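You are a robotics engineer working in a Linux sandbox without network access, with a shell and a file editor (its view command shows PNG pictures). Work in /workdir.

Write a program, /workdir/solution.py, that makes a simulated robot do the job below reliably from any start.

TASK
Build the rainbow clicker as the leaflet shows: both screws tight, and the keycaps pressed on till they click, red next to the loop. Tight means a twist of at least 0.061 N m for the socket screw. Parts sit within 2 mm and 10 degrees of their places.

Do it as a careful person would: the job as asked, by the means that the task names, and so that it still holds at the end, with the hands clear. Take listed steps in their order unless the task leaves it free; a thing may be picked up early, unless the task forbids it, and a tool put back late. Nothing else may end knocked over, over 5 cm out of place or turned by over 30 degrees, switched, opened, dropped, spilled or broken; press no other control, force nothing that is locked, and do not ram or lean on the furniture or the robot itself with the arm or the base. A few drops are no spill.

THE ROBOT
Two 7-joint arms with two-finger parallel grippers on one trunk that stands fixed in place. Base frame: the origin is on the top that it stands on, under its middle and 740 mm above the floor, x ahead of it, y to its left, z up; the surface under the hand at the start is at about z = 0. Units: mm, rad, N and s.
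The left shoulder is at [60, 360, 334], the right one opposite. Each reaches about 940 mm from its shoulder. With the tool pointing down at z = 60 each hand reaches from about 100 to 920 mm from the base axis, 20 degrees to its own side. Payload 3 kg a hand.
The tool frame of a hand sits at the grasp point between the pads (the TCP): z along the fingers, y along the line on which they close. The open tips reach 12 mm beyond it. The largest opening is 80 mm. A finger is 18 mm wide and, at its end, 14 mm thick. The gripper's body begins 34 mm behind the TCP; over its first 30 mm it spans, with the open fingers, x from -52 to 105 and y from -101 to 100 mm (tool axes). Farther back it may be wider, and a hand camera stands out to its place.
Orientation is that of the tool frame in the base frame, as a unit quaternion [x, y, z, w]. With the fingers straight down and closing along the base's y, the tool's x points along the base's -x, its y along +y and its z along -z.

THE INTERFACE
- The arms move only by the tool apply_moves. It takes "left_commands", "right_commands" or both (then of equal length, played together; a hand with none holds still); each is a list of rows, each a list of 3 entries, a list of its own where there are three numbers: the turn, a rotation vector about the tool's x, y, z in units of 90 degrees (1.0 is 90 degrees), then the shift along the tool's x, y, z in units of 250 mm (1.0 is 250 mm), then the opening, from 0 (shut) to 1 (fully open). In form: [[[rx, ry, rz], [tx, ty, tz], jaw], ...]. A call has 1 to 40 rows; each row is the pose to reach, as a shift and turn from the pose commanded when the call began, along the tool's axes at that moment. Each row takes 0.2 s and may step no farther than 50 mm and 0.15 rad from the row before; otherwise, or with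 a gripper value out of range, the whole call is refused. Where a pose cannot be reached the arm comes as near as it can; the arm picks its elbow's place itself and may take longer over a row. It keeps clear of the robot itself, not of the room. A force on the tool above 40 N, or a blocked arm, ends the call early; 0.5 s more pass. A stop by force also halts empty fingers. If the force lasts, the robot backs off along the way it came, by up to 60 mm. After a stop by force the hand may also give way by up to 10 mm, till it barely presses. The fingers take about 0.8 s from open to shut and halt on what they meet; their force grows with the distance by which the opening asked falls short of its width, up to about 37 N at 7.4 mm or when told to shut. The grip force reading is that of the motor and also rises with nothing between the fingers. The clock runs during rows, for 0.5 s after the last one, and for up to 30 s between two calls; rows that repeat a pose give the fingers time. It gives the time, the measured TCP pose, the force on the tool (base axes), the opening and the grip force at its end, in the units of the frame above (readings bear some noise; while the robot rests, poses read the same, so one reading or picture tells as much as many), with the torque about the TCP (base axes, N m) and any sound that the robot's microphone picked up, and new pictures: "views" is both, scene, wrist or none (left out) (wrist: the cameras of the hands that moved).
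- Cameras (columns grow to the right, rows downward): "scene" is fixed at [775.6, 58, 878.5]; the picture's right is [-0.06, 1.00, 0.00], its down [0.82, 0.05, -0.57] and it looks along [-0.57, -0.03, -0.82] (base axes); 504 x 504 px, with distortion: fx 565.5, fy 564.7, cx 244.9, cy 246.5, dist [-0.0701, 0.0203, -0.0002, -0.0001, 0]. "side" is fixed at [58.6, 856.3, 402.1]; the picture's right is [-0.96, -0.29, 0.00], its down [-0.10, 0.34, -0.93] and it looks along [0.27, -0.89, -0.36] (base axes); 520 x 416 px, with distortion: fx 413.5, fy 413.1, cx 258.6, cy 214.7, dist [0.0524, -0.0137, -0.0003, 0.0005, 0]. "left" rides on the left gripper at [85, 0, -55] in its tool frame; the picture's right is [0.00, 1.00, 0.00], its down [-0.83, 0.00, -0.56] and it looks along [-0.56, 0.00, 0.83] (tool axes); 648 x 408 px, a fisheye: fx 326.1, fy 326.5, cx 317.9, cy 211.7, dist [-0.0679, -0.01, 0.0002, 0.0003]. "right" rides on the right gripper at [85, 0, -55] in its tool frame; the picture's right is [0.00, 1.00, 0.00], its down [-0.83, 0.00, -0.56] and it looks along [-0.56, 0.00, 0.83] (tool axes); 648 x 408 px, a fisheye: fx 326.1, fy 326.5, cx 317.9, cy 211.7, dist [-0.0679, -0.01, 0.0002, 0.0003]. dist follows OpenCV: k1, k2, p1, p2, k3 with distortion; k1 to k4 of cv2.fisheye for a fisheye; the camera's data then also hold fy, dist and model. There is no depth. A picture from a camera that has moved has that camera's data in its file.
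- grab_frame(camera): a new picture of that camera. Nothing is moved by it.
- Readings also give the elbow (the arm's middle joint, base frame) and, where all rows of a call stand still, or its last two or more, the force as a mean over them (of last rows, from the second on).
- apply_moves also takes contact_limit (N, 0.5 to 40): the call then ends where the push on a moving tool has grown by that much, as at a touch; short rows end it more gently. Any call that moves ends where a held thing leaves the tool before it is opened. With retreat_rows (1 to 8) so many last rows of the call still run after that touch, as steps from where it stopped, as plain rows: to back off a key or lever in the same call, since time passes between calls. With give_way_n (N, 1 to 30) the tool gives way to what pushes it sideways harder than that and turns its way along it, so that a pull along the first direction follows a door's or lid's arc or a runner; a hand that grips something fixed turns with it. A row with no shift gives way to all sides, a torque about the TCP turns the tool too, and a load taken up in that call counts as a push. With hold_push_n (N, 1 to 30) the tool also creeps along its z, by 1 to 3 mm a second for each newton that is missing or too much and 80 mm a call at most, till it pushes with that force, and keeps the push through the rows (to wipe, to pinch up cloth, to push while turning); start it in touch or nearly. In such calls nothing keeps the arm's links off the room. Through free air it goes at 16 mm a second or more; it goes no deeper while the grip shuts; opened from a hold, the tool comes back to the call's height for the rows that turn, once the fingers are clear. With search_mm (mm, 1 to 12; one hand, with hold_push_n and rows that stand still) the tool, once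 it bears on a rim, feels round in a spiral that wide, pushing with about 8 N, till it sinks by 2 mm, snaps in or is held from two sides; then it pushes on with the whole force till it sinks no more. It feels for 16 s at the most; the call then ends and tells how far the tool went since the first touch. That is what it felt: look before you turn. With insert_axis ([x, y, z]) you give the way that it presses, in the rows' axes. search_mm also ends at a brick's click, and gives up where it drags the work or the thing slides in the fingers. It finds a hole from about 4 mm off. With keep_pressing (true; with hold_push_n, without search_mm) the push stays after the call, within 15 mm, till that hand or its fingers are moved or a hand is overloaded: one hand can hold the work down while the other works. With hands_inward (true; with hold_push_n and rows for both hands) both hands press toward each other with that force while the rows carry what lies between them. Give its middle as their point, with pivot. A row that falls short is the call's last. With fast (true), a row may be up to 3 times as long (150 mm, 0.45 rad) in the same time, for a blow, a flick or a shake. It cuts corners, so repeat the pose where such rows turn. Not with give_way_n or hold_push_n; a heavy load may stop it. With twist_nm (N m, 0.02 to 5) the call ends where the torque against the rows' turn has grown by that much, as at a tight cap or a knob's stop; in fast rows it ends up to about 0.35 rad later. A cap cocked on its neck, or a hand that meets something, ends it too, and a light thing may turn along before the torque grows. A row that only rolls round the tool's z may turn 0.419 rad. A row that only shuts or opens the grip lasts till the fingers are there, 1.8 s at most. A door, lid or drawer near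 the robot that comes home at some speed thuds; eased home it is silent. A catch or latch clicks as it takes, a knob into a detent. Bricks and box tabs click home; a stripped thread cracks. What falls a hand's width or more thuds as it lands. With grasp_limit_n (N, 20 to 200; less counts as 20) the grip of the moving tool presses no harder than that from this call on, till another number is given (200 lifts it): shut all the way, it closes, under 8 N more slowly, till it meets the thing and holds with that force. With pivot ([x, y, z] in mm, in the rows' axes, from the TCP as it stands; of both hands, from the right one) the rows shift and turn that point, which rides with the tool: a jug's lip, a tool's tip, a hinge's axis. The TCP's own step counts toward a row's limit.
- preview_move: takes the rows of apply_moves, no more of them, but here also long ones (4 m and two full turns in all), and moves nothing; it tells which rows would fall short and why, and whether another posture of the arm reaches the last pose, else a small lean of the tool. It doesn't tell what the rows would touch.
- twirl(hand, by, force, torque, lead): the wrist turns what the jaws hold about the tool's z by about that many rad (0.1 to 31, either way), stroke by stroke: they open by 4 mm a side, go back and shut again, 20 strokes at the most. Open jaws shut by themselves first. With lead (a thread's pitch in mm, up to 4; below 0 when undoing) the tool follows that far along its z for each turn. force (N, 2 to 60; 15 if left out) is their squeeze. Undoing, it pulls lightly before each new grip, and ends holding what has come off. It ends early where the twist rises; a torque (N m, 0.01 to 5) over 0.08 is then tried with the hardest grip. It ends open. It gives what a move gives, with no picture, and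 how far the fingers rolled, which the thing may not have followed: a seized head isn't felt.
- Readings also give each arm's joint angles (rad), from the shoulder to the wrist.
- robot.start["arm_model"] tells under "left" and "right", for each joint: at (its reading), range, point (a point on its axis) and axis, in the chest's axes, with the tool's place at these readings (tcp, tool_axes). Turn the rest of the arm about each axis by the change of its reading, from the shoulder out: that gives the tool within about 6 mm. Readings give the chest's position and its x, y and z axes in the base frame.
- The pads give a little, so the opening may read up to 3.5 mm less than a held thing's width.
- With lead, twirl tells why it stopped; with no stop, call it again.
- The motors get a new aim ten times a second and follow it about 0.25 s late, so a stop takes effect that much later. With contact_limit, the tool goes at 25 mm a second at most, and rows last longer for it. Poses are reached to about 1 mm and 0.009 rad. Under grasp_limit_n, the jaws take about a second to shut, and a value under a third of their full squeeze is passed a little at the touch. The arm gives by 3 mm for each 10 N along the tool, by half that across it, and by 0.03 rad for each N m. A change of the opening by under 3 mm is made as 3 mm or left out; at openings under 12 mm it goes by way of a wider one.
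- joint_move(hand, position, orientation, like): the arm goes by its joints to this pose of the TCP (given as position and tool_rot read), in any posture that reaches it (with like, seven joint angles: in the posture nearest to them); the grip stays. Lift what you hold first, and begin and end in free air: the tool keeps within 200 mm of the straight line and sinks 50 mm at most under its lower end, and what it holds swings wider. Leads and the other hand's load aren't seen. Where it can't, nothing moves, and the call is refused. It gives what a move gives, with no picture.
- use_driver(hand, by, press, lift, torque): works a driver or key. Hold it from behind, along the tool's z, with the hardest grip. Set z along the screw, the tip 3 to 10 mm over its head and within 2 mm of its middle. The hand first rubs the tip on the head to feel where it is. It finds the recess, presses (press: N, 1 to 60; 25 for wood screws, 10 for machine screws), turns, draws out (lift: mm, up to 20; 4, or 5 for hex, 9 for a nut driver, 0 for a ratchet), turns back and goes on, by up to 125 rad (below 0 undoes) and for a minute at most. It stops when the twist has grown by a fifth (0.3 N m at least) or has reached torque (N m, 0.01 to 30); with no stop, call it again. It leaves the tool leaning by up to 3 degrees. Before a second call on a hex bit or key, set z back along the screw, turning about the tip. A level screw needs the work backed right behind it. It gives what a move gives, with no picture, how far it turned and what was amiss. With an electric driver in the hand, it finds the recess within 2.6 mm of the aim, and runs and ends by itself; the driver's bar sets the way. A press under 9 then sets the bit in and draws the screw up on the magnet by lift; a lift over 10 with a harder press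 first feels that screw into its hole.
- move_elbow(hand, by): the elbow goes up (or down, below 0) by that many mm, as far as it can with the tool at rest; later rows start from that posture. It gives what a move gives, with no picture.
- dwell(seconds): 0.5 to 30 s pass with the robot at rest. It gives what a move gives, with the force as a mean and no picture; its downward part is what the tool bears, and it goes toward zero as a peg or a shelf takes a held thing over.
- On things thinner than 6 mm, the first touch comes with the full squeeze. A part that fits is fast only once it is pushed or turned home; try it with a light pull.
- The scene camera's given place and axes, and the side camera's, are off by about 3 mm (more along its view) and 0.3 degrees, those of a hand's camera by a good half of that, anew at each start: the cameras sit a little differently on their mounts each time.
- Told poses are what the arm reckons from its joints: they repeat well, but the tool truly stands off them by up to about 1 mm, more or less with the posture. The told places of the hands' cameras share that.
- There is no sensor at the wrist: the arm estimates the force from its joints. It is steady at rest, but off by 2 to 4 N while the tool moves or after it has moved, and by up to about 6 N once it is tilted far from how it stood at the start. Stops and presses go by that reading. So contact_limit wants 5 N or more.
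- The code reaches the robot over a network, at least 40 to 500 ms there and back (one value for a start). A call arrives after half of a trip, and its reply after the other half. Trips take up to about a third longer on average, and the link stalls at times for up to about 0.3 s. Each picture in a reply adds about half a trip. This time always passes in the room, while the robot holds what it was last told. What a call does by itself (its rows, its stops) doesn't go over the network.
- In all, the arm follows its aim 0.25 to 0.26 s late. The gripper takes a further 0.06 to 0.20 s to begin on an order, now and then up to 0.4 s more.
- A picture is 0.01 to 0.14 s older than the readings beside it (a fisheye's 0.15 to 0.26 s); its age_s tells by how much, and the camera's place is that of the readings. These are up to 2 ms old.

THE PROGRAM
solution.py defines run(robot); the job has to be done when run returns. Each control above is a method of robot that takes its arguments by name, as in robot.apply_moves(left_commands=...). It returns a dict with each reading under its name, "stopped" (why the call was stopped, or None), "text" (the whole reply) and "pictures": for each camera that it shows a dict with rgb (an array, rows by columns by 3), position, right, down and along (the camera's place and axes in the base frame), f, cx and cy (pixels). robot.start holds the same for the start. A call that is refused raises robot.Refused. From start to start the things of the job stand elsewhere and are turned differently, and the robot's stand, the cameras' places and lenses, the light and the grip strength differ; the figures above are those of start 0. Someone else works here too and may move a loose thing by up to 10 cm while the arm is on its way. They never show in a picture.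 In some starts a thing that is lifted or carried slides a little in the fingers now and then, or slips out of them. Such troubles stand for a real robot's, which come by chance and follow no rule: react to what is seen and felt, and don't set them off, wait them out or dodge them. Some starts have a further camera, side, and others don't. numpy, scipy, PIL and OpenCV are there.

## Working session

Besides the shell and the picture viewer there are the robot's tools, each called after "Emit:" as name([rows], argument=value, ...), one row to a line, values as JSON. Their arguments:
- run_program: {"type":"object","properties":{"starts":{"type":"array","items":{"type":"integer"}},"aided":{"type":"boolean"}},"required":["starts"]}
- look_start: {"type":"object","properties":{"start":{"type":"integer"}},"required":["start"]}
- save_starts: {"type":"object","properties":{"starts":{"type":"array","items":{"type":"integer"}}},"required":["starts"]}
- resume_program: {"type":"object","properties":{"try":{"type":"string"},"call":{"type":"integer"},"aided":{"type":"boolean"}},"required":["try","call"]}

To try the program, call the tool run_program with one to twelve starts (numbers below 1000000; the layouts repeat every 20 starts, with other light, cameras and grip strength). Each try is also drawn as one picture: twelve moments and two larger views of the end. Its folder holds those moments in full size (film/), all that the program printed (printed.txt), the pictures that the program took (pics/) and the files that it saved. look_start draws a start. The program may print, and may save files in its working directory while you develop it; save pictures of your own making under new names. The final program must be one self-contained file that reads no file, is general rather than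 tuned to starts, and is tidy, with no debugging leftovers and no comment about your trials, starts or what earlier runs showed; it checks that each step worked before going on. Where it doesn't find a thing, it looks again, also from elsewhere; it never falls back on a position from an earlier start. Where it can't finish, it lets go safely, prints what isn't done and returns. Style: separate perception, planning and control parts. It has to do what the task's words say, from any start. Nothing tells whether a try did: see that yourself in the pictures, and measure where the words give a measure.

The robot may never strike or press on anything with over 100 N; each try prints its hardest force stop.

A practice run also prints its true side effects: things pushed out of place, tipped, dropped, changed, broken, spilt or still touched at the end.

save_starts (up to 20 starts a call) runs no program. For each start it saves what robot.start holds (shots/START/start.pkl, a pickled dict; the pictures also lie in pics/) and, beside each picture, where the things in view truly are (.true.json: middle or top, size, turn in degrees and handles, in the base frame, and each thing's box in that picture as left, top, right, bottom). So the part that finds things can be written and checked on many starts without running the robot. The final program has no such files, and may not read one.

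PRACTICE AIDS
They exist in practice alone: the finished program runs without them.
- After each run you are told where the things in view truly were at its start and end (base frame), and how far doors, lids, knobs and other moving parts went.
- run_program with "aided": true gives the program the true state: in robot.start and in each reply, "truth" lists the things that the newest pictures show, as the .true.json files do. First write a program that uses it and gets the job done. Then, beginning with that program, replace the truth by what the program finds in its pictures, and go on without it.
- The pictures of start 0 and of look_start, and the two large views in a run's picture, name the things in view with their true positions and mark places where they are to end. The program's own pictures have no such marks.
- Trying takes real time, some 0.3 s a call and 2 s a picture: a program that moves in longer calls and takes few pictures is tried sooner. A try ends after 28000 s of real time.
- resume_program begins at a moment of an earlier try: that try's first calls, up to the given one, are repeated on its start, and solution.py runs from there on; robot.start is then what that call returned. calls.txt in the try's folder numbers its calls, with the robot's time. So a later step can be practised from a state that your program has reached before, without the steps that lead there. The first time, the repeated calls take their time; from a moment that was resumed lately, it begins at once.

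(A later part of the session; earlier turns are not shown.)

```bash
cd /workdir && cat src/0_geometry.py src/1_perception.py
```

```text
"""Builds the rainbow clicker: six switches, the top plate, two screws and six keycaps.

The file has five parts: geometry, perception, planning, control and the job itself.
Lengths are in mm and angles in rad. A part's own frame has its z along its axis, pointing up when
the part is built in. The kit's frame lies on the mat under the middle of the case, with x along
the case and y toward the top plate's rest.
"""
import heapq
import itertools
from contextlib import suppress
from dataclasses import dataclass, replace
from functools import cached_property, lru_cache, partial

import cv2
import numpy as np
from scipy.spatial.transform import Rotation

# ======================================================================================
# Geometry
# ======================================================================================

DEG = np.pi / 180
UP = np.array([0.0, 0.0, 1.0])
HANDS = ("left", "right")
FINGERTIP = 11.8
CAMERA_PLACE = np.array([85.0, 0.0, -55.0])
norm = np.linalg.norm


def unit(vector):
    return vector / (norm(vector, axis=-1, keepdims=True) + 1e-12)


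def cross(a, b):
    return a[..., [1, 2, 0]] * b[..., [2, 0, 1]] - a[..., [2, 0, 1]] * b[..., [1, 2, 0]]


def wrap(angle, period=2 * np.pi):
    return (angle + period / 2) % period - period / 2


def ramp(value, zero, one):
    return np.clip((value - zero) / (one - zero), 0, 1)


def lattice(*axes):
    """All combinations of the given coordinates, one point to a row."""
    return np.stack(np.meshgrid(*axes, indexing="ij"), -1).reshape(-1, len(axes)).astype(float)


def strides(start, end, longest):
    """Evenly spaced values after a start, up to an end."""
    return np.linspace(start, end, int(abs(end - start) / longest) + 2)[1:]


def turn(vector):
    """The rotation matrix of a rotation vector."""
    return cv2.Rodrigues(np.array(vector, float))[0]


def turn_vector(matrix):
    return Rotation.from_matrix(matrix).as_rotvec()


def swing(start, end):
    """The rotation vector of the least turn that takes one direction to another."""
    axis = cross(start, end)
    return unit(axis) * np.arctan2(norm(axis), start @ end)


def leaning(heading, tilt=0.0, spin=0.0):
    """Axes whose z leans from the vertical toward a heading."""
    return turn(UP * heading) @ turn([0, tilt, 0]) @ turn(UP * spin)


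def tool_axes(yaw, tilt=0.0):
    """Axes of a hand pointing down. At yaw 0 its camera is on the robot's side; tilt raises it."""
    return turn(UP * yaw) @ np.diag([-1.0, 1.0, -1.0]) @ turn([0, tilt, 0])


class Pose:
    """A place p and axes R. Calling it takes points from its own frame to the outer one."""

    def __init__(self, p=(0, 0, 0), R=np.eye(3)):
        self.p, self.R = np.array(p, float), R

    def __call__(self, points):
        return np.asarray(points, float) @ self.R.T + self.p

    def __matmul__(self, other):
        return Pose(self(other.p), self.R @ other.R)

    @property
    def inverse(self):
        return Pose(-self.p @ self.R, self.R.T)

    @property
    def tilt(self):
        return np.arccos(np.clip(self.R[2, 2], -1, 1))

    @property
    def yaw(self):
        return np.arctan2(self.R[1, 0], self.R[0, 0])

    def shifted(self, shift):
        return Pose(self.p + shift, self.R)

    def nudged(self, twist):
        """The pose after a shift and a turn (six numbers) along and about its own axes."""
        return self @ Pose(twist[:3], turn(twist[3:]))

    def twist_to(self, other):
        step = self.inverse @ other
        return np.r_[step.p, turn_vector(step.R)]

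    def levelled(self):
        return Pose(self.p, leaning(self.yaw))


class Box:
    """A box between two corners in a frame, with room of `margin` kept all round it."""

    def __init__(self, frame, low, high, margin=0.0):
        self.pose = frame @ Pose(np.add(low, high) / 2)
        self.half = np.abs(np.subtract(high, low)) / 2
        self.margin = margin

    def moved(self, frame):
        return Box(frame @ self.pose, -self.half, self.half, self.margin)

    def points(self, count=2, margin=0.0):
        return self.pose(lattice(*[np.linspace(-1, 1, count)] * 3) * (self.half + margin))

    def distance(self, points):
        outside = np.maximum(np.abs(self.pose.inverse(points)) - self.half, 0)
        return norm(outside, axis=-1) - self.margin

    def hides(self, eye, points):
        """Whether the box lies on the lines of sight from the eye to the points."""
        start = self.pose.inverse(eye)
        way = self.pose.inverse(points) - start + 1e-9
        half = self.half + self.margin
        near, far = (-half - start) / way, (half - start) / way
        enter, leave = np.minimum(near, far).max(-1), np.maximum(near, far).min(-1)
        return (enter < leave) & (enter < 1) & (leave > 0)


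def finger_boxes(tool, opening):
    boxes = []
    for side in (-1, 1):
        inner = side * opening / 2
        boxes += [Box(tool, (-9, inner, -8), (9, inner + side * 14, FINGERTIP)),
                  Box(tool, (-10, inner + side * 5, -19), (10, inner + side * 21, -2)),
                  Box(tool, (-10.5, inner + side * 5, -33), (10.5, inner + side * 27, -13))]
    return boxes


def palm_box(tool):
    return Box(tool, (-19, -101, -62), (19, 101, -32), 1)


# ======================================================================================
# Perception: pictures
# ======================================================================================

CAP_COLOURS = ("red", "orange", "yellow", "green", "blue", "purple")
# Lowest and highest hue (degrees) and least saturation of each paint under white light.
PAINTS = {
    "red": (-20, 7, 0.3), "orange": (9, 24, 0.45), "yellow": (40, 66, 0.32),
    "green": (100, 148, 0.25), "blue": (200, 240, 0.3), "purple": (252, 305, 0.22),
    "teal": (158, 187, 0.25), "stem": (194, 226, 0.33), "wood": (24, 40, 0.24), "handle": (72, 150, 0.3),
}
LOOKALIKES = (("stem", "blue"), ("green", "handle"))
EDGE_DIRECTIONS = 8
NO_SHIFT = np.zeros((1, 3))


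class View:
    """One picture of a hand's fisheye camera."""

    def __init__(self, picture, hand, tool, opening):
        left, _, right = np.linalg.svd(np.column_stack([picture[k] for k in ("right", "down", "along")]))
        self.told = Pose(picture["position"], left @ right)
        self.picture, self.hand, self.tool, self.opening = picture, hand, tool, opening
        self.focal = np.array([picture["f"], picture["fy"]])
        self.centre = np.array([picture["cx"], picture["cy"]])
        self.bend = np.r_[picture["dist"][::-1], 1.0]
        self.correct(np.zeros(6), np.ones(3))

    def correct(self, mount, gains):
        """Starts afresh from the picture, with the camera's true mount and its white balance."""
        for name in ("smooth", "edges"):
            vars(self).pop(name, None)
        self.camera, self.gains, self.maps = self.told.nudged(mount), np.float32(gains), {}
        self.clear = np.zeros(self.picture["rgb"].shape[:2], np.uint8)
        cv2.circle(self.clear, [int(c) for c in self.centre], int(0.95 * self.focal[0]), 1, -1)
        self.clear[:3] = self.clear[-3:] = 0
        self.cover(finger_boxes(self.tool, self.opening))
        rim = self.project(self.tool(lattice([21], np.linspace(-110, 110, 23), [-31])))
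        cv2.fillPoly(self.clear, [np.int32(np.vstack([rim, rim[::-1] + [0, 300]]))], 0)

    def cover(self, boxes):
        """Rules out the pixels that these boxes take up."""
        self.clear = self.uncovered(boxes)

    def uncovered(self, boxes):
        """The clear pixels that these boxes do not take up."""
        mask = self.clear.copy()
        for box in boxes:
            points = box.points(3 if box.half.max() < 30 else 9, box.margin)
            points = points[unit(points - self.camera.p) @ self.camera.R[:, 2] > 0.1]
            if len(points):
                cv2.fillConvexPoly(mask, cv2.convexHull(np.int32(np.round(self.project(points)))), 0)
        return mask

    def project(self, points):
        local = (np.asarray(points, float) - self.camera.p) @ self.camera.R
        radius = np.hypot(local[..., 0], local[..., 1]) + 1e-12
        angle = np.arctan2(radius, local[..., 2])
        scale = angle * np.polyval(self.bend, np.minimum(angle, 1.5) ** 2) / radius
        return local[..., :2] * scale[..., None] * self.focal + self.centre

    def rays(self, pixels):
        flat = (np.asarray(pixels, float) - self.centre) / self.focal
        angle = bent = norm(flat, axis=-1, keepdims=True) + 1e-12
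        for _ in range(8):
            angle = bent / np.polyval(self.bend, angle ** 2)
        return np.concatenate([flat / bent * np.sin(angle), np.cos(angle)], -1) @ self.camera.R.T

    def hit(self, pixels, height):
        rays = self.rays(pixels)
        return self.camera.p + rays * (height - self.camera.p[2]) / np.minimum(rays[..., 2:], -1e-3)

    def scale(self, point):
        """Pixels to the millimetre at a point."""
        return self.focal[0] / norm(point - self.camera.p, axis=-1)

    def sample(self, image, pixels):
        flat = np.float32(pixels).reshape(-1, 2)
        rows = np.resize(flat, (len(flat) // 1024 + 1, 1024, 2))
        values = cv2.remap(image, rows, None, cv2.INTER_LINEAR).reshape(-1, *image.shape[2:])
        return values[:len(flat)].reshape(np.shape(pixels)[:-1] + image.shape[2:])

    def read(self, image, points):
        return self.sample(image, self.project(points))

    def sees(self, points):
        return self.read(self.clear, points) > 0

    @property
    def rgb(self):
        return np.float32(self.picture["rgb"] * self.gains)

    @cached_property
    def smooth(self):
        return cv2.GaussianBlur(self.rgb, (0, 0), 0.8)

    def glitter(self):
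        """How surely each pixel lies in fine detail that is more than grain and runs more than one way."""
        light = cv2.GaussianBlur(self.smooth, (0, 0), 2)
        detail = (self.smooth - light) / (light.mean(2, keepdims=True) + 25)
        dx, dy = cv2.Sobel(detail, -1, 1, 0) / 8, cv2.Sobel(detail, -1, 0, 1) / 8
        xx, yy, xy = (cv2.GaussianBlur((a * b).sum(2), (0, 0), 2) for a, b in ((dx, dx), (dy, dy), (dx, dy)))
        weakest = np.sqrt(np.maximum(0, 0.47 * (xx + yy) - np.hypot((xx - yy) / 2, xy)))
        grain = np.median(weakest[self.clear > 0]) + 0.001
        return ramp(weakest, 1.1 * grain, 2.8 * grain)

    def tint(self, name):
        """How surely each pixel shows a paint, from 0 to 1."""
        hue, saturation, value = cv2.split(cv2.cvtColor(self.smooth, cv2.COLOR_RGB2HSV))
        if name == "black":
            backdrop = cv2.medianBlur(np.uint8(np.minimum(value, 254)), 81)
            return ramp(value / (backdrop + 1), 0.62, 0.38) * ramp(saturation, 0.6, 0.4)
        if name == "plain":
            return ramp(saturation, 0.42, 0.22)
        if name == "grey":
            return self.tint("plain") * (1 - self.paint("black"))
        if name == "steel":
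            return 0.35 + 0.45 * self.glitter()
        low, high, least = PAINTS[name]
        if name == "orange":  # it looks yellower where the red channel is burnt out
            high = high + 7 * (self.picture["rgb"][..., 0] > 248)
        beyond = np.abs(wrap(hue - (low + high) / 2, 360)) - (high - low) / 2
        return ramp(beyond, 2, -2) * ramp(saturation, least - 0.07, least + 0.07) * ramp(saturation * value, 5, 11)

    def paint(self, name):
        """The tint of the clear pixels, kept for the next time."""
        if name not in self.maps:
            self.maps[name] = np.float32(self.tint(name) * self.clear)
        return self.maps[name]

    @cached_property
    def edges(self):
        """For each direction across an edge, how surely each pixel lies on such an edge."""
        light = cv2.GaussianBlur(self.smooth.mean(2), (0, 0), 4) + 25
        dx, dy = (cv2.Sobel(self.smooth, -1, *order) / 8 / light[..., None] for order in ((1, 0), (0, 1)))
        angles = np.arange(EDGE_DIRECTIONS) * np.pi / EDGE_DIRECTIONS
        slope = np.array([norm(dx * np.float32(np.cos(a)) + dy * np.float32(np.sin(a)), axis=2) for a in angles])
        along = np.roll(slope, EDGE_DIRECTIONS // 2, 0)
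        return np.float16((slope - along) / (slope + along + 0.07) * self.clear)


# ======================================================================================
# Perception: shapes and how they are fitted to pictures
# ======================================================================================

def ring(radius, z, sides=16, x=0.0):
    angles = np.arange(sides) * 2 * np.pi / sides
    return np.c_[x + radius * np.cos(angles), radius * np.sin(angles), np.full(sides, z)]


def hexagon(radius, z):
    return ring(radius, z, 6)[:, [1, 0, 2]]


def oblong(length, width, z, corner=0.0, x=0.0):
    signs = np.array([(1, 1), (-1, 1), (-1, -1), (1, -1)])
    angles = (np.arange(4)[:, None] + (np.linspace(0, 1, 4) if corner else 0)) * np.pi / 2
    arcs = corner * np.stack([np.cos(angles), np.sin(angles)], -1)
    flat = ((signs * (np.array([length, width]) / 2 - corner))[:, None] + arcs).reshape(-1, 2)
    return np.c_[flat + [x, 0], np.full(len(flat), z)]


def square(side, z, corner=0.0, x=0.0):
    return oblong(side, side, z, corner, x)


def walk(loop, pitch):
    """Evenly spaced points on a closed line, and its direction at each."""
    steps = np.roll(loop, -1, 0) - loop
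    ends = np.cumsum(norm(steps, axis=1))
    at = np.arange(pitch / 2, ends[-1], pitch)
    index = np.searchsorted(ends, at)
    directions = unit(steps)[index]
    return loop[index] + steps[index] - directions * (ends[index] - at)[:, None], directions


def depth_inside(hull, pixels):
    """How far pixels lie within a convex polygon; below 0 outside."""
    steps = unit(np.roll(hull, -1, 0) - hull)
    inward = np.c_[-steps[:, 1], steps[:, 0]]
    return (pixels @ inward.T - (hull * inward).sum(1)).min(1)


def edge_layers(normals):
    """Which of a view's edge maps goes with each direction across a line."""
    return np.int32(np.round(np.arctan2(normals[:, 1], normals[:, 0]) / np.pi * EDGE_DIRECTIONS)) % EDGE_DIRECTIONS


class Shape:
    """Convex painted solids, in stacks that stand along x, and lines that show on faces turned up."""

    def __init__(self, solids=(), marks=(), pitch=1.5):
        self.solids = [(paint, np.vstack(loops)) for paint, *loops in solids]
        self.marks = [np.vstack(x) for x in zip(*(walk(loop, pitch) for loop in marks))]
        self.pitch = pitch

    def hulls(self, view, pose):
        """Each solid's paint, outline in its own frame and outline in pixels, nearest first."""
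        eye = pose.inverse(view.camera.p)

        def remoteness(solid):
            low, high = solid[1].min(0), solid[1].max(0)
            aside = np.inf if high[0] - low[0] > 50 else abs(round((low[0] + high[0]) / 2) - eye[0])
            return aside, max(low[2] - eye[2], eye[2] - high[2])

        hulls = []
        for paint, corners in sorted(self.solids, key=remoteness):
            pixels = view.project(pose(corners))
            order = cv2.convexHull(np.float32(pixels), returnPoints=False)[:, 0]
            hulls.append((paint, corners[order], pixels[order]))
        return hulls

    def lines(self, view, pose, hulls):
        """The lines that show: paint within, own points, pixels and outward normals of each."""
        found = [(paint, *walk(loop, self.pitch), hulls[:index] + [h for h in hulls[index + 1:] if h[0] == paint])
                 for index, (paint, loop, _) in enumerate(hulls)]
        if self.marks and pose.inverse(view.camera.p)[2] > self.marks[0][:, 2].max():
            found.append((None, *self.marks, [h for h in hulls if h[1][:, 2].max() > self.marks[0][0, 2] + 0.3]))
        for paint, points, directions, nearer in found:
            pixels = view.project(pose(points))
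            for _, _, hull in nearer:
                shown = depth_inside(hull, pixels) < 0.1
                points, directions, pixels = points[shown], directions[shown], pixels[shown]
            if len(points):
                along = unit(view.project(pose(points + 0.1 * directions)) - pixels)
                yield paint, points, pixels, np.c_[along[:, 1], -along[:, 0]]

    def agreement(self, view, pose, shifts=NO_SHIFT):
        """How well the picture bears out the shape at this pose, for each of some small shifts."""
        height, width = view.clear.shape
        moves = np.int32(np.round(view.project(pose.p + shifts) - view.project(pose.p))) @ [1, width]

        def total(image, pixels, layer=0):
            index = np.int32(np.round(pixels)) @ [1, width] + layer * height * width
            return image.ravel().take(index[:, None] + moves, mode="clip").sum(0, dtype=float)

        hulls = self.hulls(view, pose)
        edge = length = fill = area = 0
        for _, _, pixels, normals in self.lines(view, pose, hulls):
            edge += total(view.edges, pixels, edge_layers(normals))
            length += 0.7 * total(view.clear, pixels) + 0.3 * len(pixels)
        if hulls:
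            every = np.vstack([hull for _, _, hull in hulls])
            step = self.pitch * view.scale(pose.p)
            grid = lattice(*[np.arange(low, high, step) for low, high in zip(every.min(0), every.max(0))])
            for paint, _, hull in hulls:
                within = depth_inside(hull, grid) > 0
                fill += total(view.paint(paint), grid[within]) - 0.6 * total(view.clear, grid[within])
                area += within.sum()
                grid = grid[~within]
        return edge / (length + 1e-9) + fill / (area + 1e-9)

    def misfit(self, view, pose, reach):
        """Finds the picture's edges within `reach` pixels of the shape's lines.

        Gives the matched points, the pixels that each moves per mm along the base's axes, the
        pixels that it has to move, and how many points were in sight.
        """
        steps = np.arange(-reach - 2, reach + 2.01, 0.5)
        terms, in_sight = [], 0
        for paint, points, pixels, normals in self.lines(view, pose, self.hulls(view, pose)):
            scan = pixels[:, None] + normals[:, None] * steps[:, None]
            aside = (normals[:, ::-1] * [1, -1])[:, None]
            colour = sum(view.sample(view.smooth, scan + k * aside) for k in (-1, 0, 1)) / 3
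            slope = norm(colour[:, 4:-2] - colour[:, 2:-4], axis=2) / (colour.mean((1, 2))[:, None] + 25)
            before, here, after = slope[:, :-2], slope[:, 1:-1], slope[:, 2:]
            merit = np.sqrt(here) * (here >= before) * (here >= after) * (here > 0.045)
            merit *= np.exp(-0.5 * (steps[4:-4] / reach) ** 2)
            if paint in PAINTS:
                sure = view.sample(view.paint(paint), scan)
                merit *= ramp(sure[:, :-8] - sure[:, 8:], 0.1, 0.7)
            elif paint == "black":
                merit *= colour[:, 5:-3].sum(2) > colour[:, 3:-5].sum(2)
            best = np.arange(len(points)), merit.argmax(1)
            peak = (before[best] - after[best]) / (before[best] - 2 * here[best] + after[best] - 1e-9)
            offset = steps[4:-4][best[1]] + 0.25 * np.clip(peak, -1, 1)
            shown = view.sample(view.clear, scan[:, 1:-1]).all(1)
            in_sight += shown.sum()
            world = pose(points)
            gain = ((view.project(world[:, None] + 0.1 * np.eye(3)) - pixels[:, None]) * normals[:, None]).sum(2)
            terms.append(np.c_[world, gain * 10, offset][shown & (merit[best] > 0)])
        terms = np.vstack(terms + [np.zeros((0, 7))])
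        return terms[:, :3], terms[:, 3:6], terms[:, 6], in_sight


def twist_gains(frame, points, gains):
    """How edge points move in a picture when a frame that carries them is nudged."""
    return np.c_[gains @ frame.R, cross(points - frame.p, gains) @ frame.R]


def robust_weights(offsets, reach):
    return 1 / (1 + (offsets / max(0.5, reach / 3)) ** 2)


# How far a pose may be drawn along and about the base's axes.
FREE = (3, 3, 3, 0.3, 0.3, 0.3)
LEVEL = (3, 3, 0.01, 1e-4, 1e-4, 0.3)
# From how many pixels off, round by round, edges draw a large shape whose pose is known only roughly.
FROM_AFAR = (12, 10, 8, 6, 4, 3, 2, 2)


def align(views, shape, pose, slack=FREE, reaches=(3, 3, 2, 2, 1.5), axes=np.eye(3)):
    """Draws a pose onto the edges in the views. `slack` is how far it may be off along and about `axes`."""
    stiffness, moved = np.diag(1 / np.square(slack)), np.zeros(6)
    for reach in reaches:
        frame = Pose(pose.p, axes)
        matrix, pull = stiffness.copy(), -stiffness @ moved
        for view in views:
            points, gains, offsets, _ = shape.misfit(view, pose, reach)
            rows = twist_gains(frame, points, gains)
            weighted = rows.T * robust_weights(offsets, reach)
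            matrix += weighted @ rows
            pull += weighted @ offsets
        twist = np.linalg.solve(matrix, pull)
        pose, moved = frame.nudged(twist) @ frame.inverse @ pose, moved + twist
    return pose


def edge_share(views, shape, pose):
    """The share of the shape's lines in sight that lie on an edge of the picture."""
    misfits = [shape.misfit(view, pose, 2) for view in views]
    return sum((np.abs(m[2]) < 1).sum() for m in misfits) / max(8, sum(m[3] for m in misfits))


def agreement(views, shape, pose, shifts=NO_SHIFT):
    return np.mean([shape.agreement(view, pose, shifts) for view in views], 0)


def search(views, shape, poses, shifts, keep=1):
    """The best few of the poses, each moved by the shift that suits it best."""
    ranked = []
    for pose in poses:
        scores = agreement(views, shape, pose, shifts)
        ranked.append((scores.max(), pose.shifted(shifts[scores.argmax()])))
    return [pose for _, pose in sorted(ranked, key=lambda entry: -entry[0])[:keep]]


def sweep(views, shape, pose, span=12.0):
    """Slides a level shape by up to `span`, and turns it a little, to where its lines lie best on edges."""
    for step, count in ((1.5, int(span / 1.5)), (0.5, 3)):
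        across = step * np.arange(-count, count + 1)
        trials = lattice(across, across, step / 100 * np.arange(-4, 5))
        merits = -1e-3 * norm(trials, axis=1)
        for view in views:
            lines = list(shape.lines(view, pose, shape.hulls(view, pose)))
            points, normals = (np.vstack([line[k] for line in lines]) for k in (1, 3))
            size = 1 + 2 * int(step * view.scale(pose(points)).max() / 2 + 0.3)
            edges = np.array([cv2.dilate(layer, np.ones((size, size))) for layer in np.float32(view.edges)]) * view.clear
            for batch in np.array_split(np.arange(len(trials)), len(trials) // 1000 + 1):
                moved = points + trials[batch, None] * [1, 1, 0] + trials[batch, None, 2:] * cross(UP, points)
                pixels = np.clip(np.int32(np.round(view.project(pose(moved)))), 0, np.array(edges.shape[:0:-1]) - 1)
                merits[batch] += edges[edge_layers(normals), pixels[..., 1], pixels[..., 0]] @ view.scale(pose(points))
        x, y, angle = trials[merits.argmax()]
        pose = pose.nudged([x, y, 0, 0, 0, angle])
    return pose
```

```bash
cd /workdir && cat src/2_scene.py src/3_parts.py
```

```text
# ======================================================================================
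# Perception: the kit and what stands round it
# ======================================================================================

MAT_THICKNESS = 8.0
MAT = (-270, -60, -20), (270, 180, 0)
CASE_HEIGHT = 16.0
PLATE_REST = np.array([0.0, 90.0, 15.0])
PLATE_SEAT = 7.5
POCKETS = 26.0 * (np.arange(6) - 2.5)
SCREW_HOLES = (-94.0, 94.0)
HOLDER_PLACE = np.array([235.0, 135.0, 0.0])
HOLDER_HEIGHT = 34.0


def plate_shape(top=0.0, solids=()):
    slab = "teal", oblong(208, 38, top - 6, 5), oblong(208, 38, top - 0.6, 5), oblong(207, 37, top, 4.5)
    marks = [square(14.6, top, x=x) for x in POCKETS] + [ring(2.55, top, x=x) for x in SCREW_HOLES]
    return Shape([slab, *solids], marks, pitch=2)


def case_shape(solids=()):
    marks = [square(14.3, 0, x=x) for x in POCKETS] + [ring(2.3, 1.5, x=x) for x in SCREW_HOLES]
    pads = [oblong(16, 34, 1.5, 3, x) for x in SCREW_HOLES]
    return Shape(solids, marks + pads + [oblong(208, 38, 0, 5)], pitch=2)


PLATE = plate_shape()
LOOP = Shape(marks=[ring(9.3, -0.5), ring(4.3, -0.5)])
HOLDER = Shape([("black", square(22, 0, 3), square(22, HOLDER_HEIGHT, 3))], [ring(2.3, HOLDER_HEIGHT)], pitch=1)


def consensus(views, paint, points):
    """How surely the views that see each point show the paint there, and how many see it."""
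    count = sum(view.sees(points) for view in views)
    return sum(view.read(view.paint(paint), points) for view in views) / np.maximum(count, 1), count


def spot_plate(views, height):
    """The rough pose of the top plate, or None."""
    xs, ys = np.arange(0, 650, 2.0), np.arange(-550, 550, 2.0)
    sure, _ = consensus(views, "teal", lattice(xs, ys, [height]))
    mask = np.uint8(sure.reshape(len(xs), len(ys)).T > 0.45)
    mask = cv2.morphologyEx(mask, cv2.MORPH_CLOSE, np.ones((3, 3)))
    found = []
    for contour in cv2.findContours(mask, cv2.RETR_EXTERNAL, cv2.CHAIN_APPROX_SIMPLE)[0]:
        centre, (length, width), angle = cv2.minAreaRect(np.float32(contour * 2 + [xs[0], ys[0]]))
        if length < width:
            length, width, angle = width, length, angle + 90
        error = np.hypot(length - 208, 2 * (width - 38))
        found.append((error, Pose([*centre, height], leaning(angle * DEG % np.pi - np.pi))))
    error, pose = min(found, key=lambda entry: entry[0], default=(np.inf, None))
    return pose if error < 40 else None


def calibrate(views, shapes, poses, height_slack):
    """Fits level things, whose heights may be off by so much, and the cameras' mounts to all views together.

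    Gives the things' poses and, for each hand, the twist from its camera's told pose to the true one.
    """
    mount_at = {hand: 6 * (len(shapes) + index) for index, hand in enumerate(HANDS)}
    first_view = 6 * (len(shapes) + len(HANDS))
    slack = np.r_[np.tile([50, 50, height_slack, 1e-5, 1e-5, 1], len(shapes)),
                  np.tile([0.8] * 3 + [0.005] * 3, len(HANDS)),
                  np.tile([0.4] * 3 + [0.0005] * 3, len(views))]
    expected = np.zeros(len(slack))
    for view in views:
        expected[mount_at[view.hand]:][:3] = view.told.inverse(view.tool(CAMERA_PLACE))
    state = expected.copy()
    for reach in (5, 4, 3, 3, 2, 2, 1.5, 1.5):
        matrix, pull = np.diag(1 / slack ** 2), (expected - state) / slack ** 2
        for number, view in enumerate(views):
            mount, sway = mount_at[view.hand], first_view + 6 * number
            view.camera = view.told.nudged(state[mount:][:6] + state[sway:][:6])
            for index, shape in enumerate(shapes):
                pose = poses[index].nudged(state[6 * index:][:6])
                points, gains, offsets, _ = shape.misfit(view, pose, reach)
                rows = np.zeros((len(offsets), len(state)))
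                rows[:, 6 * index:6 * index + 6] = twist_gains(pose, points, gains)
                rows[:, mount:mount + 6] = rows[:, sway:sway + 6] = -twist_gains(view.camera, points, gains)
                weighted = rows.T * robust_weights(offsets, reach)
                matrix += weighted @ rows
                pull += weighted @ offsets
        state += np.linalg.solve(matrix, pull)
    return ([pose.nudged(state[6 * index:][:6]) for index, pose in enumerate(poses)],
            {hand: state[at:at + 6] for hand, at in mount_at.items()})


def loop_side(views, case):
    """The sign of the case's x at the end that has the loop."""
    return max((-1, 1), key=lambda side: edge_share(views, LOOP, case @ Pose([111 * side, 0, 0])))


def white_balance(views, kit):
    """The gains that make the mat grey in these views."""
    points = kit(lattice(np.arange(-250, 251, 20), [-40, 35, 50, 160], [0]))
    colours = np.vstack([view.read(view.rgb, points)[view.sees(points)] for view in views])
    colours = colours[colours.max(1) <= max(245, np.percentile(colours.max(1), 20))] + 1
    return np.float32(1 / np.median(colours / colours.mean(1, keepdims=True), 0))


LEAFLET_WIDTH, LEAFLET_HEIGHT, LEAFLET_LEAN = 420.0, 305.0, 30 * DEG


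def find_leaflet(views, kit):
    """The frame at the middle of the leaflet's foot, with z up along the sheet."""
    def border(inset):
        side = LEAFLET_WIDTH / 2 - inset
        return np.vstack([lattice([0], np.linspace(-200, 200, 21), [inset]),
                          lattice([0], [-side, side], np.linspace(10, 130, 7))])

    def contrast(trial):
        axes = np.array([leaning(yaw, LEAFLET_LEAN) for yaw in trial[:, 2]])
        places = np.c_[trial[:, :2], np.full(len(trial), kit.p[2] - MAT_THICKNESS)]
        outer, inner = (consensus(views, "wood", border(s * gap) @ axes.transpose(0, 2, 1) + places[:, None])
                        for s in (-1, 1))
        return ((outer[0] - inner[0]) * (outer[1] > 0) * (inner[1] > 0)).mean(1)

    best = np.r_[kit([0, 270, 0])[:2], 0]
    for gap, counts, steps in ((10, (10, 10, 5), (10, 20, 0.07)), (4, (4, 6, 4), (3, 4, 0.015))):
        trials = best + lattice(*[np.arange(-n, n + 1) * step for n, step in zip(counts, steps)])
        best = trials[contrast(trials).argmax()]
    return Pose([*best[:2], kit.p[2] - MAT_THICKNESS], leaning(best[2], LEAFLET_LEAN))


def find_cloths(views, kit):
    """Boxes round the cloths beside the mat, and round the boards that they lie on."""
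    table = kit.p[2] - MAT_THICKNESS
    xs, ys = np.arange(0, 700, 8.0), np.arange(-750, 750, 8.0)
    ground = lattice(xs, ys, [table])

    def patches(paint, heights, allowed=True):
        votes = [consensus(views, paint, ground + UP * height) for height in heights]
        filled = np.any([(sure > 0.7) & (count >= 2) for sure, count in votes], 0) & allowed
        return cv2.morphologyEx(np.uint8(filled.reshape(len(xs), len(ys)).T), cv2.MORPH_OPEN, np.ones((3, 3)))

    boxes = []
    for contour in cv2.findContours(patches("yellow", (20, 30)), cv2.RETR_EXTERNAL, cv2.CHAIN_APPROX_SIMPLE)[0]:
        if cv2.contourArea(contour) > 40:
            centre, size, angle = cv2.minAreaRect(np.float32(contour * 8 + [xs[0], ys[0]]))
            frame, half = Pose([*centre, table], leaning(angle * DEG)), np.array([*size, 0]) / 2
            boxes.append(Box(frame, -half, half + UP * 58, 3))
            near = (boxes[-1].distance(ground) < 55) & (Box(kit, *MAT).distance(ground) > 16)
            board = frame.inverse(ground[patches("plain", [MAT_THICKNESS], near).T.ravel() > 0])
            if len(board) > 30:
                boxes.append(Box(frame, np.minimum(board.min(0), -half), np.maximum(board.max(0), half) + UP * 5, 4))
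    return boxes


# ======================================================================================
# Perception: the loose parts
# ======================================================================================

@dataclass(eq=False)
class Kind:
    """What all parts of one sort share."""
    name: str
    shape: Shape
    cues: list  # what it is spotted by: a paint, the heights where that may lie, its size and its weight
    convincing: float  # the agreement with pictures from which it counts as found
    middle: np.ndarray
    waist: np.ndarray  # where it is gripped to be laid down elsewhere
    holds: list  # the poses in the hand in which it can be built in or used, the best first
    width: float  # across those holds
    faces: int  # how often it looks the same round its axis; 0 if it is round
    rests: tuple  # the tilts at which it lies on a level top: the one to take it from, then each a regrasp farther
    brinks: tuple  # the tilts beyond which it falls toward the next of those
    leans: tuple = ()  # groups of tilts at which it may lean on something

    @cached_property
    def corners(self):
        return np.vstack([corners for _, corners in self.shape.solids])

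    def boxes(self, pose, margin=0.0):
        return [Box(pose, corners.min(0), corners.max(0), margin) for _, corners in self.shape.solids]

    def posed(self, place, axes):
        return Pose(place - axes @ self.middle, axes)

    def standing(self, pose, floor):
        """The pose moved up or down till the part touches a floor."""
        return pose.shifted(UP * (floor - pose(self.corners)[:, 2].min()))


def hanging(depth, tilts=(0,)):
    """The poses, in a hand at some tilts, of an upright part whose origin is that far below the grasp point."""
    return [Pose(UP * depth, tool_axes(0, tilt * DEG)).inverse for tilt in tilts]


SWITCH_BODY = [("black", square(11.6, 0), square(14, 1.2), square(14, 5))]
SWITCH_TOP = [("black", square(15.8, 5), square(15.8, 5.8)),
              ("grey", square(13.9, 5.8), square(13.9, 10.5), square(12, 11.6))]
SWITCH_STEM = [("stem", square(6.5, 11.6), square(6.5, 15.4)), ("stem", ring(2, 15.4, 8), ring(2, 18.6, 8))]
SWITCH = Kind(
    "switch", Shape(SWITCH_BODY + SWITCH_TOP + SWITCH_STEM, pitch=1.2),
    [("stem", (4, 9, 14), 7, 0.7), ("black", (4, 10), 15, 0.7)],
    convincing=0.3, middle=UP * 9.3, waist=UP * 8, holds=hanging(19.4) + hanging(20.6, (12, -12)),
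    width=13.9, faces=4, rests=(0, 100, 123), brinks=(38, 114), leans=((18, 36), (56, 114), (145, 165)))
SCREW = Kind(
    "screw", Shape([("steel", ring(2.3, 0), ring(2.3, 12)), ("steel", ring(4.05, 12), ring(4.05, 16.8))], pitch=1.0),
    [("steel", (4,), 12, 1)], convincing=0.25, middle=UP * 10, waist=UP * 14.4,
    holds=[Pose([4.0, 0, 10.1]) @ hold for hold in hanging(14.4, [50])], width=8.1, faces=0,
    rests=(80, 180), brinks=(150,), leans=((0, 20, 35, 50), (65, 80, 95), (110, 125, 140)))
SCREW_HEAD = Shape(SCREW.shape.solids[1:], [ring(2.2, 16.8, 6)], pitch=1.0)
CAPS = [Kind(
    f"{colour} keycap",
    Shape([(colour, square(21, 0, 2.8), square(21.8, 1, 2.8), square(21.1, 11.5, 2.8), square(19, 13, 2.3))],
          [square(20.2, 12.4, 2.5)]),
    [(colour, (8,), 22, 1)], convincing=0.45, middle=UP * 6.5, waist=UP * 7,
    holds=hanging(15) + hanging(16, (12, -12)), width=21.8, faces=4,
    rests=(0, 92, 180), brinks=(55, 104), leans=((15, 28), (42, 60), (120, 140, 160))) for colour in CAP_COLOURS]
TOP_PLATE = Kind(
    "top plate", PLATE, [("teal", (6, 15), 38, 1)], convincing=0.3, middle=UP * -3, waist=UP * -3, holds=hanging(6.5),
    width=38, faces=2, rests=(0,), brinks=())
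DRIVER = Kind(
    "screwdriver",
    Shape([("plain", ring(1.9, 0), ring(2.2, 43.7)), ("plain", ring(8.2, 104.6), ring(8.2, 105.3)),
           ("handle", hexagon(8.3, 43.7), hexagon(13.6, 53.7), hexagon(13.6, 99.3), hexagon(10.1, 104.6))]),
    [("handle", (12,), 24, 1)], convincing=0.3, middle=UP * 75, waist=UP * 85, holds=hanging(85, (0, -20, -38)),
    width=24, faces=6, rests=(0, 90), brinks=(-5,), leans=((60, 75), (105, 120, 135)))
BARE_DRIVER = Shape([("plain", corners) for _, corners in DRIVER.shape.solids])
# How many small parts of each kind lie about, the easiest to tell first.
STOCK = {**dict.fromkeys(CAPS, 1), SWITCH: len(POCKETS), SCREW: len(SCREW_HOLES)}


@dataclass(eq=False)
class Part:
    """A part on the table, in a hand or built in."""
    kind: Kind
    pose: Pose
    backing: float = 0.0  # how many views show something like it there
    measured: bool = False
    flat: bool = False
    held: Pose = None  # its pose in the hand
    seat: Pose = None  # its pose in the case
    clicked: bool = False
    chances: int = 0  # how often it may still be tried in the hold that it is in

    @property
    def place(self):
        return self.pose(self.kind.middle)

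    @property
    def ready(self):
        """Whether it lies so that it can be taken in the hold in which it is built in."""
        return self.kind is TOP_PLATE or (self.flat and abs(self.pose.tilt - self.kind.rests[0] * DEG) < 0.1)


def standing_out(kind, seat, surface):
    """The solids of a part in a seat, as far as they stand above a surface."""
    return [(paint, np.maximum(seat(corners), [-np.inf, -np.inf, surface]))
            for paint, corners in kind.shape.solids if seat(corners)[:, 2].max() > surface + 0.5]


def clicker_shape(parts, surface):
    """What shows of the case and of those parts that are built in, in the case's frame."""
    solids = [solid for part in parts if part.seat for solid in standing_out(part.kind, part.seat, surface)]
    return plate_shape(surface, solids) if surface else case_shape(solids)


def apart(case, other):
    """How far the screw holes lie apart in two poses of the case."""
    ends = lattice(SCREW_HOLES, [0], [0])
    return norm((case(ends) - other(ends))[:, :2], axis=1).mean()


def fit_case(views, shape, expected, span=12):
    """The pose of the case, or None. It counts as moved only where that fits clearly better."""
    fits = [align(views, shape, sweep(views, shape, expected, reach), LEVEL, (2, 2, 1.5)) for reach in (1.5, span)]
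    case = max(fits, key=lambda fit: agreement(views, shape, fit)[0] - 0.05 * (apart(fit, expected) > 3))
    return case if edge_share(views, shape, case) > 0.35 else None


def head_contrast(view, case, pose):
    """How much less of the top plate shows where a screw's head in this pose would hide it than round about."""
    patch = lattice(np.arange(78, 103, 0.5), np.arange(-18, 18.1, 0.5), [PLATE_SEAT])
    patch = patch[norm(patch - [SCREW_HOLES[1], 0, PLATE_SEAT], axis=1) > 3.1]
    points = case(patch * [np.sign(case.inverse(pose.p)[0]), 1, 1])
    points = points[view.sees(points)]
    depth = depth_inside(SCREW_HEAD.hulls(view, pose)[0][2], view.project(points)) / view.scale(points)
    teal = view.read(view.paint("teal"), points)
    behind, beside = teal[depth > 0.5], teal[(depth < -1) & (depth > -5)]
    return (beside.mean() - behind.mean()) * ramp(len(behind), 10, 50) if min(len(behind), len(beside)) else 0.0


def screw_lean(views, case, seat):
    """The level way from a seat's axis to the head of the screw in it, however far that is in; None if it is empty."""
    across = np.arange(-6, 6.1, 0.5)
    pose, = search(views, SCREW_HEAD, [case @ seat], lattice(across, across, np.arange(-4.5, 1.1)))
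    pose = align(views, SCREW_HEAD, pose, (3, 3, 0.5, 1e-4, 1e-4, 1e-4), (2, 1.5))
    if max(head_contrast(view, case, pose) for view in views) < 0.4:
        return None
    return (pose.p - case(seat.p)) * [1, 1, 0]


TABLE = ((-50, 640), (-570, 570))


def spots(views, paint, ground, heights, size, blinds):
    """How surely the views show a patch of a paint, of about that size, over each point of a 2 mm grid."""
    total = weight = 0.0
    for view in views:
        sure = view.glitter() if paint == "steel" else view.tint(paint)
        shown = np.float32(cv2.erode(view.uncovered(blinds), np.ones((7, 7) if paint == "steel" else (3, 3))))
        pixels = np.float32([view.project(ground + UP * height) for height in heights])
        nearness = np.float32(view.scale(ground) ** 0.5)
        total += nearness * view.sample(np.float32(sure) * shown, pixels)
        weight += nearness * view.sample(shown, pixels)
    sure = np.max([cv2.GaussianBlur(layer, (0, 0), size / 8) for layer in total / (weight + 0.05 * len(views))], 0)
    return sure - cv2.morphologyEx(sure, cv2.MORPH_OPEN, np.ones((size // 2 + 9,) * 2))


def sightings(views, kind, world, around=(0, 0), span=1000, tight=False, before=()):
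    """Places on the table, up to a span from a point, that show something like the part, with how surely they do.

    Given the same views from before, only what is new in them counts.
    """
    def evidence(pictures):
        return sum(share * spots(pictures, paint, ground, heights, size, world.blinds(kind, paint, tight))
                   for paint, heights, size, share in kind.cues)

    xs, ys = (np.arange(max(low, at - span), min(high, at + span), 2.0) for at, (low, high) in zip(around, TABLE))
    ground = lattice(xs, ys, [0]).reshape(len(xs), len(ys), 3)
    ground[..., 2] = world.floor(ground)
    sure = 1.5 * (evidence(views) - cv2.dilate(evidence(before), np.ones((5, 5)))) if before else evidence(views)
    if any(paint not in PAINTS for paint, *_ in kind.cues):
        sure[np.any([box.distance(ground) < 15 for box in world.base_plates], 0)] *= 0.7
    peaks = (sure >= cv2.dilate(sure, np.ones((15, 15)))) & (sure > 0.2)
    return sorted(zip(ground[peaks] + UP * np.mean(kind.cues[0][1]), sure[peaks]), key=lambda entry: -entry[1])


def attitudes(kind, tilts, spun):
    """Axes for a part at some tilts (degrees), toward all headings and, if spun, all round its own axis."""
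    period = 360 / kind.faces if kind.faces else 1
    for tilt in tilts:
        if tilt % 180 == 0:
            angles = lattice([0], [tilt], np.arange(0, period, 11.25))
        elif spun and kind.faces:
            angles = lattice(np.arange(0, 360, 30), [tilt], np.arange(0, period, 22.5))
        else:
            angles = lattice(np.arange(0, 360, 15), [tilt], [0])
        yield from (leaning(*triple) for triple in angles * DEG)


def fit_standing_driver(views, pose):
    """The pose of the screwdriver in its holder or leaning on the outside of it, and how well the views bear it out."""
    shape, upright = DRIVER.shape, Pose(pose(UP * 18), leaning(pose.yaw))
    leans = lattice(*[np.linspace(-0.06, 0.06, 7)] * 2, [-0.3, 0, 0.3])
    inside, = search(views, shape, [upright @ Pose(R=turn(lean)) @ Pose(-UP * 18) for lean in leans], NO_SHIFT)
    inside = align(views, shape, inside, LEVEL)
    outside = [align(views, shape, inside @ Pose(UP * 100, turn(lean)) @ Pose(-UP * 100), (20, 20, 1, 0.3, 0.3, 0.3),
                     FROM_AFAR) for lean in ring(0.18, 0, 6)]
    poses = [inside] + [pose for pose in outside if pose.tilt > 0.14]
    return max([(pose, agreement(views, shape, pose)[0]) for pose in poses], key=lambda fit: fit[1])


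def refit(views, kind, pose):
    """The pose of a part that should be about where it is expected, and how well the views bear it out."""
    if kind is TOP_PLATE:
        pose = align(views, PLATE, sweep(views, PLATE, pose), LEVEL)
        return pose, edge_share(views, PLATE, pose) - 0.2
    if kind is DRIVER and pose.tilt < 0.2:
        return fit_standing_driver(views, pose)
    pose = align(views, kind.shape, pose, LEVEL)
    return pose, agreement(views, kind.shape, pose)[0]


def along_sight(point, eye, height):
    """A point moved along the line of sight till it is at a height."""
    return point + (point - eye) * (height - point[2]) / (point[2] - eye[2])


def swung(held, tip):
    """The screwdriver's pose in the hand with its tip somewhere else and its axis still between the pads."""
    pivot = held(UP * held.inverse.p[2])
    return Pose(tip, turn(swing(held.R[:, 2], unit(pivot - tip))) @ held.R)


def fit_driver(view, expected):
    """The pose of the held screwdriver.

    Seen end on, its handle mirrors the table, so only its edges tell how it leans. Seen from the side, one camera
    can hardly tell how far off it is, so its height stays as it was.
    """
    def best_near(starts):
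        fits = [draw(DRIVER.shape, start @ Pose(R=leaning(spin)), reaches=FROM_AFAR)
                for start in starts for spin in (0, 30 * DEG)]
        return max(fits, key=lambda fit: score(fit) - min(0.1, 0.02 * norm(fit.p - expected.p)))

    def score(fit):
        return agreement([view], DRIVER.shape, fit)[0]

    draw = partial(align, [view], slack=(8, 1, 8, 0.01, 0.1, 0.01), axes=view.tool.levelled().R)
    pose = best_near([expected])
    if score(pose) < DRIVER.convincing + 0.1:
        slips = lattice([-7, 0, 7], [0], np.arange(-12, 25, 6), [0], np.arange(-0.9, 0.91, 0.1), [0])
        slid = [view.tool.nudged(slip) @ view.tool.inverse @ expected for slip in slips]
        pose = best_near([expected, *search([view], DRIVER.shape, slid, NO_SHIFT, keep=3)])
    if score(pose) < DRIVER.convincing:
        return None
    if unit(view.camera.p - pose(DRIVER.middle)) @ pose.R[:, 2] > 0.8:
        butt = Pose(pose(UP * 100), view.tool.R)
        leans = [butt.nudged([0, 0, 0, 0, lean, 0]) @ butt.inverse @ pose for lean in np.arange(-0.15, 0.16, 0.05)]
        return max([pose] + [draw(BARE_DRIVER, start, reaches=(3, 3, 2, 2)) for start in leans], key=score)
    if norm(pose.p - expected.p) < 5 and norm(expected.twist_to(pose)[3:]) < 3.5 * DEG:
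        return expected
    if abs(pose.p[2] - expected.p[2]) > 8 or norm(pose.p - expected.p) > 20:
        return pose
    tip = along_sight(pose.p, view.camera.p, expected.p[2])
    return view.tool @ swung(view.tool.inverse @ expected, view.tool.inverse(tip))


def fit_tip(view, pose):
    """The screwdriver's tip, found where its key stands out against the top plate: across it, then along it."""
    red, green, _ = cv2.split(view.smooth)
    along, across, _ = view.tool.levelled().R.T
    steps = np.arange(-14, 14.01, 0.1)
    scans = view.read(view.smooth, pose(lattice([0], [0], np.arange(0, 18.0)))[:, None] + np.outer(steps, across))
    edges = np.sqrt(norm(np.gradient(scans, axis=1), axis=2)).mean(0)
    pairs = np.max([np.roll(edges, half) * np.roll(edges, -half) for half in range(18, 24)], 0)
    pose = pose.shifted(across * steps[(pairs * ramp(np.abs(steps), 6, 1.5)).argmax()])
    teal = np.log(np.maximum(green - 0.7 * red, 0) + 20)
    scan = view.read(teal, pose.p + np.outer([-0.6, 0, 0.6], across)[:, None] + np.outer(steps, along)).mean(0)
    rises = scan[10:] - np.maximum.accumulate(scan)[:-10] - 0.007 * np.abs(steps[5:-5] - 1.5)
    return pose.p + along * (steps[rises.argmax() + 5] - 1.5)


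def fit_hold(view, kind, held):
    """The pose of a part that was taken in a known hold, or None if it has left that hold."""
    expected = view.tool @ held
    draw = partial(align, [view], kind.shape, axes=view.tool.levelled().R)
    if kind is DRIVER:
        return fit_driver(view, expected)
    if kind is TOP_PLATE:
        pose = draw(sweep([view], PLATE, expected), (3, 1, 1, 0.02, 0.1, 0.02), (6, 4, 3, 2, 2, 1.5))
    else:
        pose = draw(expected, (1, 0.2, 1, 1e-3, 1e-3, 1e-3) if kind is SCREW else (3, 1, 0.01, 1e-4, 1e-4, 1e-4))
        if norm(pose.p - expected.p) > 2:
            return None
    glossy = kind in CAPS  # seen from so low, its top mirrors the room
    return pose if agreement([view], kind.shape, pose)[0] > (-0.05 if glossy else kind.convincing / 2) else None


def fit_plate(views, table):
    """The pose of the top plate wherever it has come to lie, and how well the views bear it out."""
    poses = filter(None, [spot_plate(views, table + height) for height in (6, 14, 18, 23, 30)])
    poses = [align(views, PLATE, sweep(views, PLATE, pose), FREE, (8, 6, 4, 3, 2, 2)) for pose in poses]
    return max([refit(views, TOP_PLATE, pose) for pose in poses], key=lambda fit: fit[1], default=(None, 0))


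def right_way_up(views, kind, pose):
    """A keycap's pose or, where the dark socket of its underside shows on the other face, that turned over."""
    doubt = 0.0
    for view, (height, outward) in itertools.product(views, ((0, -1), (2 * kind.middle[2], 1))):
        facing = outward * unit(pose.inverse(view.camera.p) - UP * height)[2]
        if facing > 0.25 and view.sees(pose(UP * height)) and agreement([view], kind.shape, pose)[0] > 0.2:
            middle, face = (view.read(view.smooth, pose(ring(radius, height))).max(1) for radius in (1, 5.5))
            doubt += facing * outward * (1 if middle.min() < 0.8 * np.median(face) else -1)
    return kind.posed(pose(kind.middle), pose.R @ turn([np.pi, 0, 0])) if doubt > 0 else pose


def fit_part(views, kind, place, world):
    """The pose of a part near a place, how well the views bear it out, and whether it lies flat."""
    if kind is TOP_PLATE:
        return *fit_plate(views, world.table), True
    shape, across = kind.shape, np.arange(-7.5, 7.6, kind.shape.pitch)
    fits = []
    for tilt, floor in lattice(kind.rests, np.unique(world.floor(place + ring(10, 0)))):
        poses = [kind.standing(kind.posed(place, axes), floor) for axes in attitudes(kind, [tilt], False)]
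        for pose in search(views, shape, poses, lattice(across, across, [0]), keep=3):
            pose = align(views, shape, pose, LEVEL)
            flat = world.bears(kind, pose, floor)
            doubt = 0.1 * (not flat) + 0.04 * (tilt != kind.rests[0])
            fits.append((pose, agreement(views, shape, pose)[0] - doubt, flat))
    if world.uneven(place) or max(fit[1] for fit in fits) < kind.convincing + 0.15:
        for tilts in kind.leans:
            poses = [kind.posed(place, axes) for axes in attitudes(kind, tilts, True)]
            poses = search(views, shape, poses, lattice(across, across, across[::2]), keep=8)
            for pose in search(views, shape, poses, lattice(*[np.arange(-1, 1.1, 0.5)] * 3), keep=2):
                if kind is DRIVER:
                    pose = align(views, shape, pose, (20, 20, 20, 0.3, 0.3, 0.3), 2 * FROM_AFAR)
                pose = align(views, shape, pose)
                doubt = 0.06 if world.props(kind, pose) else 0.2
                fits.append((pose, agreement(views, shape, pose)[0] - doubt, False))
    pose, score, flat = max(fits, key=lambda fit: fit[1])
    return right_way_up(views, kind, pose) if kind in CAPS else pose, score, flat
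```

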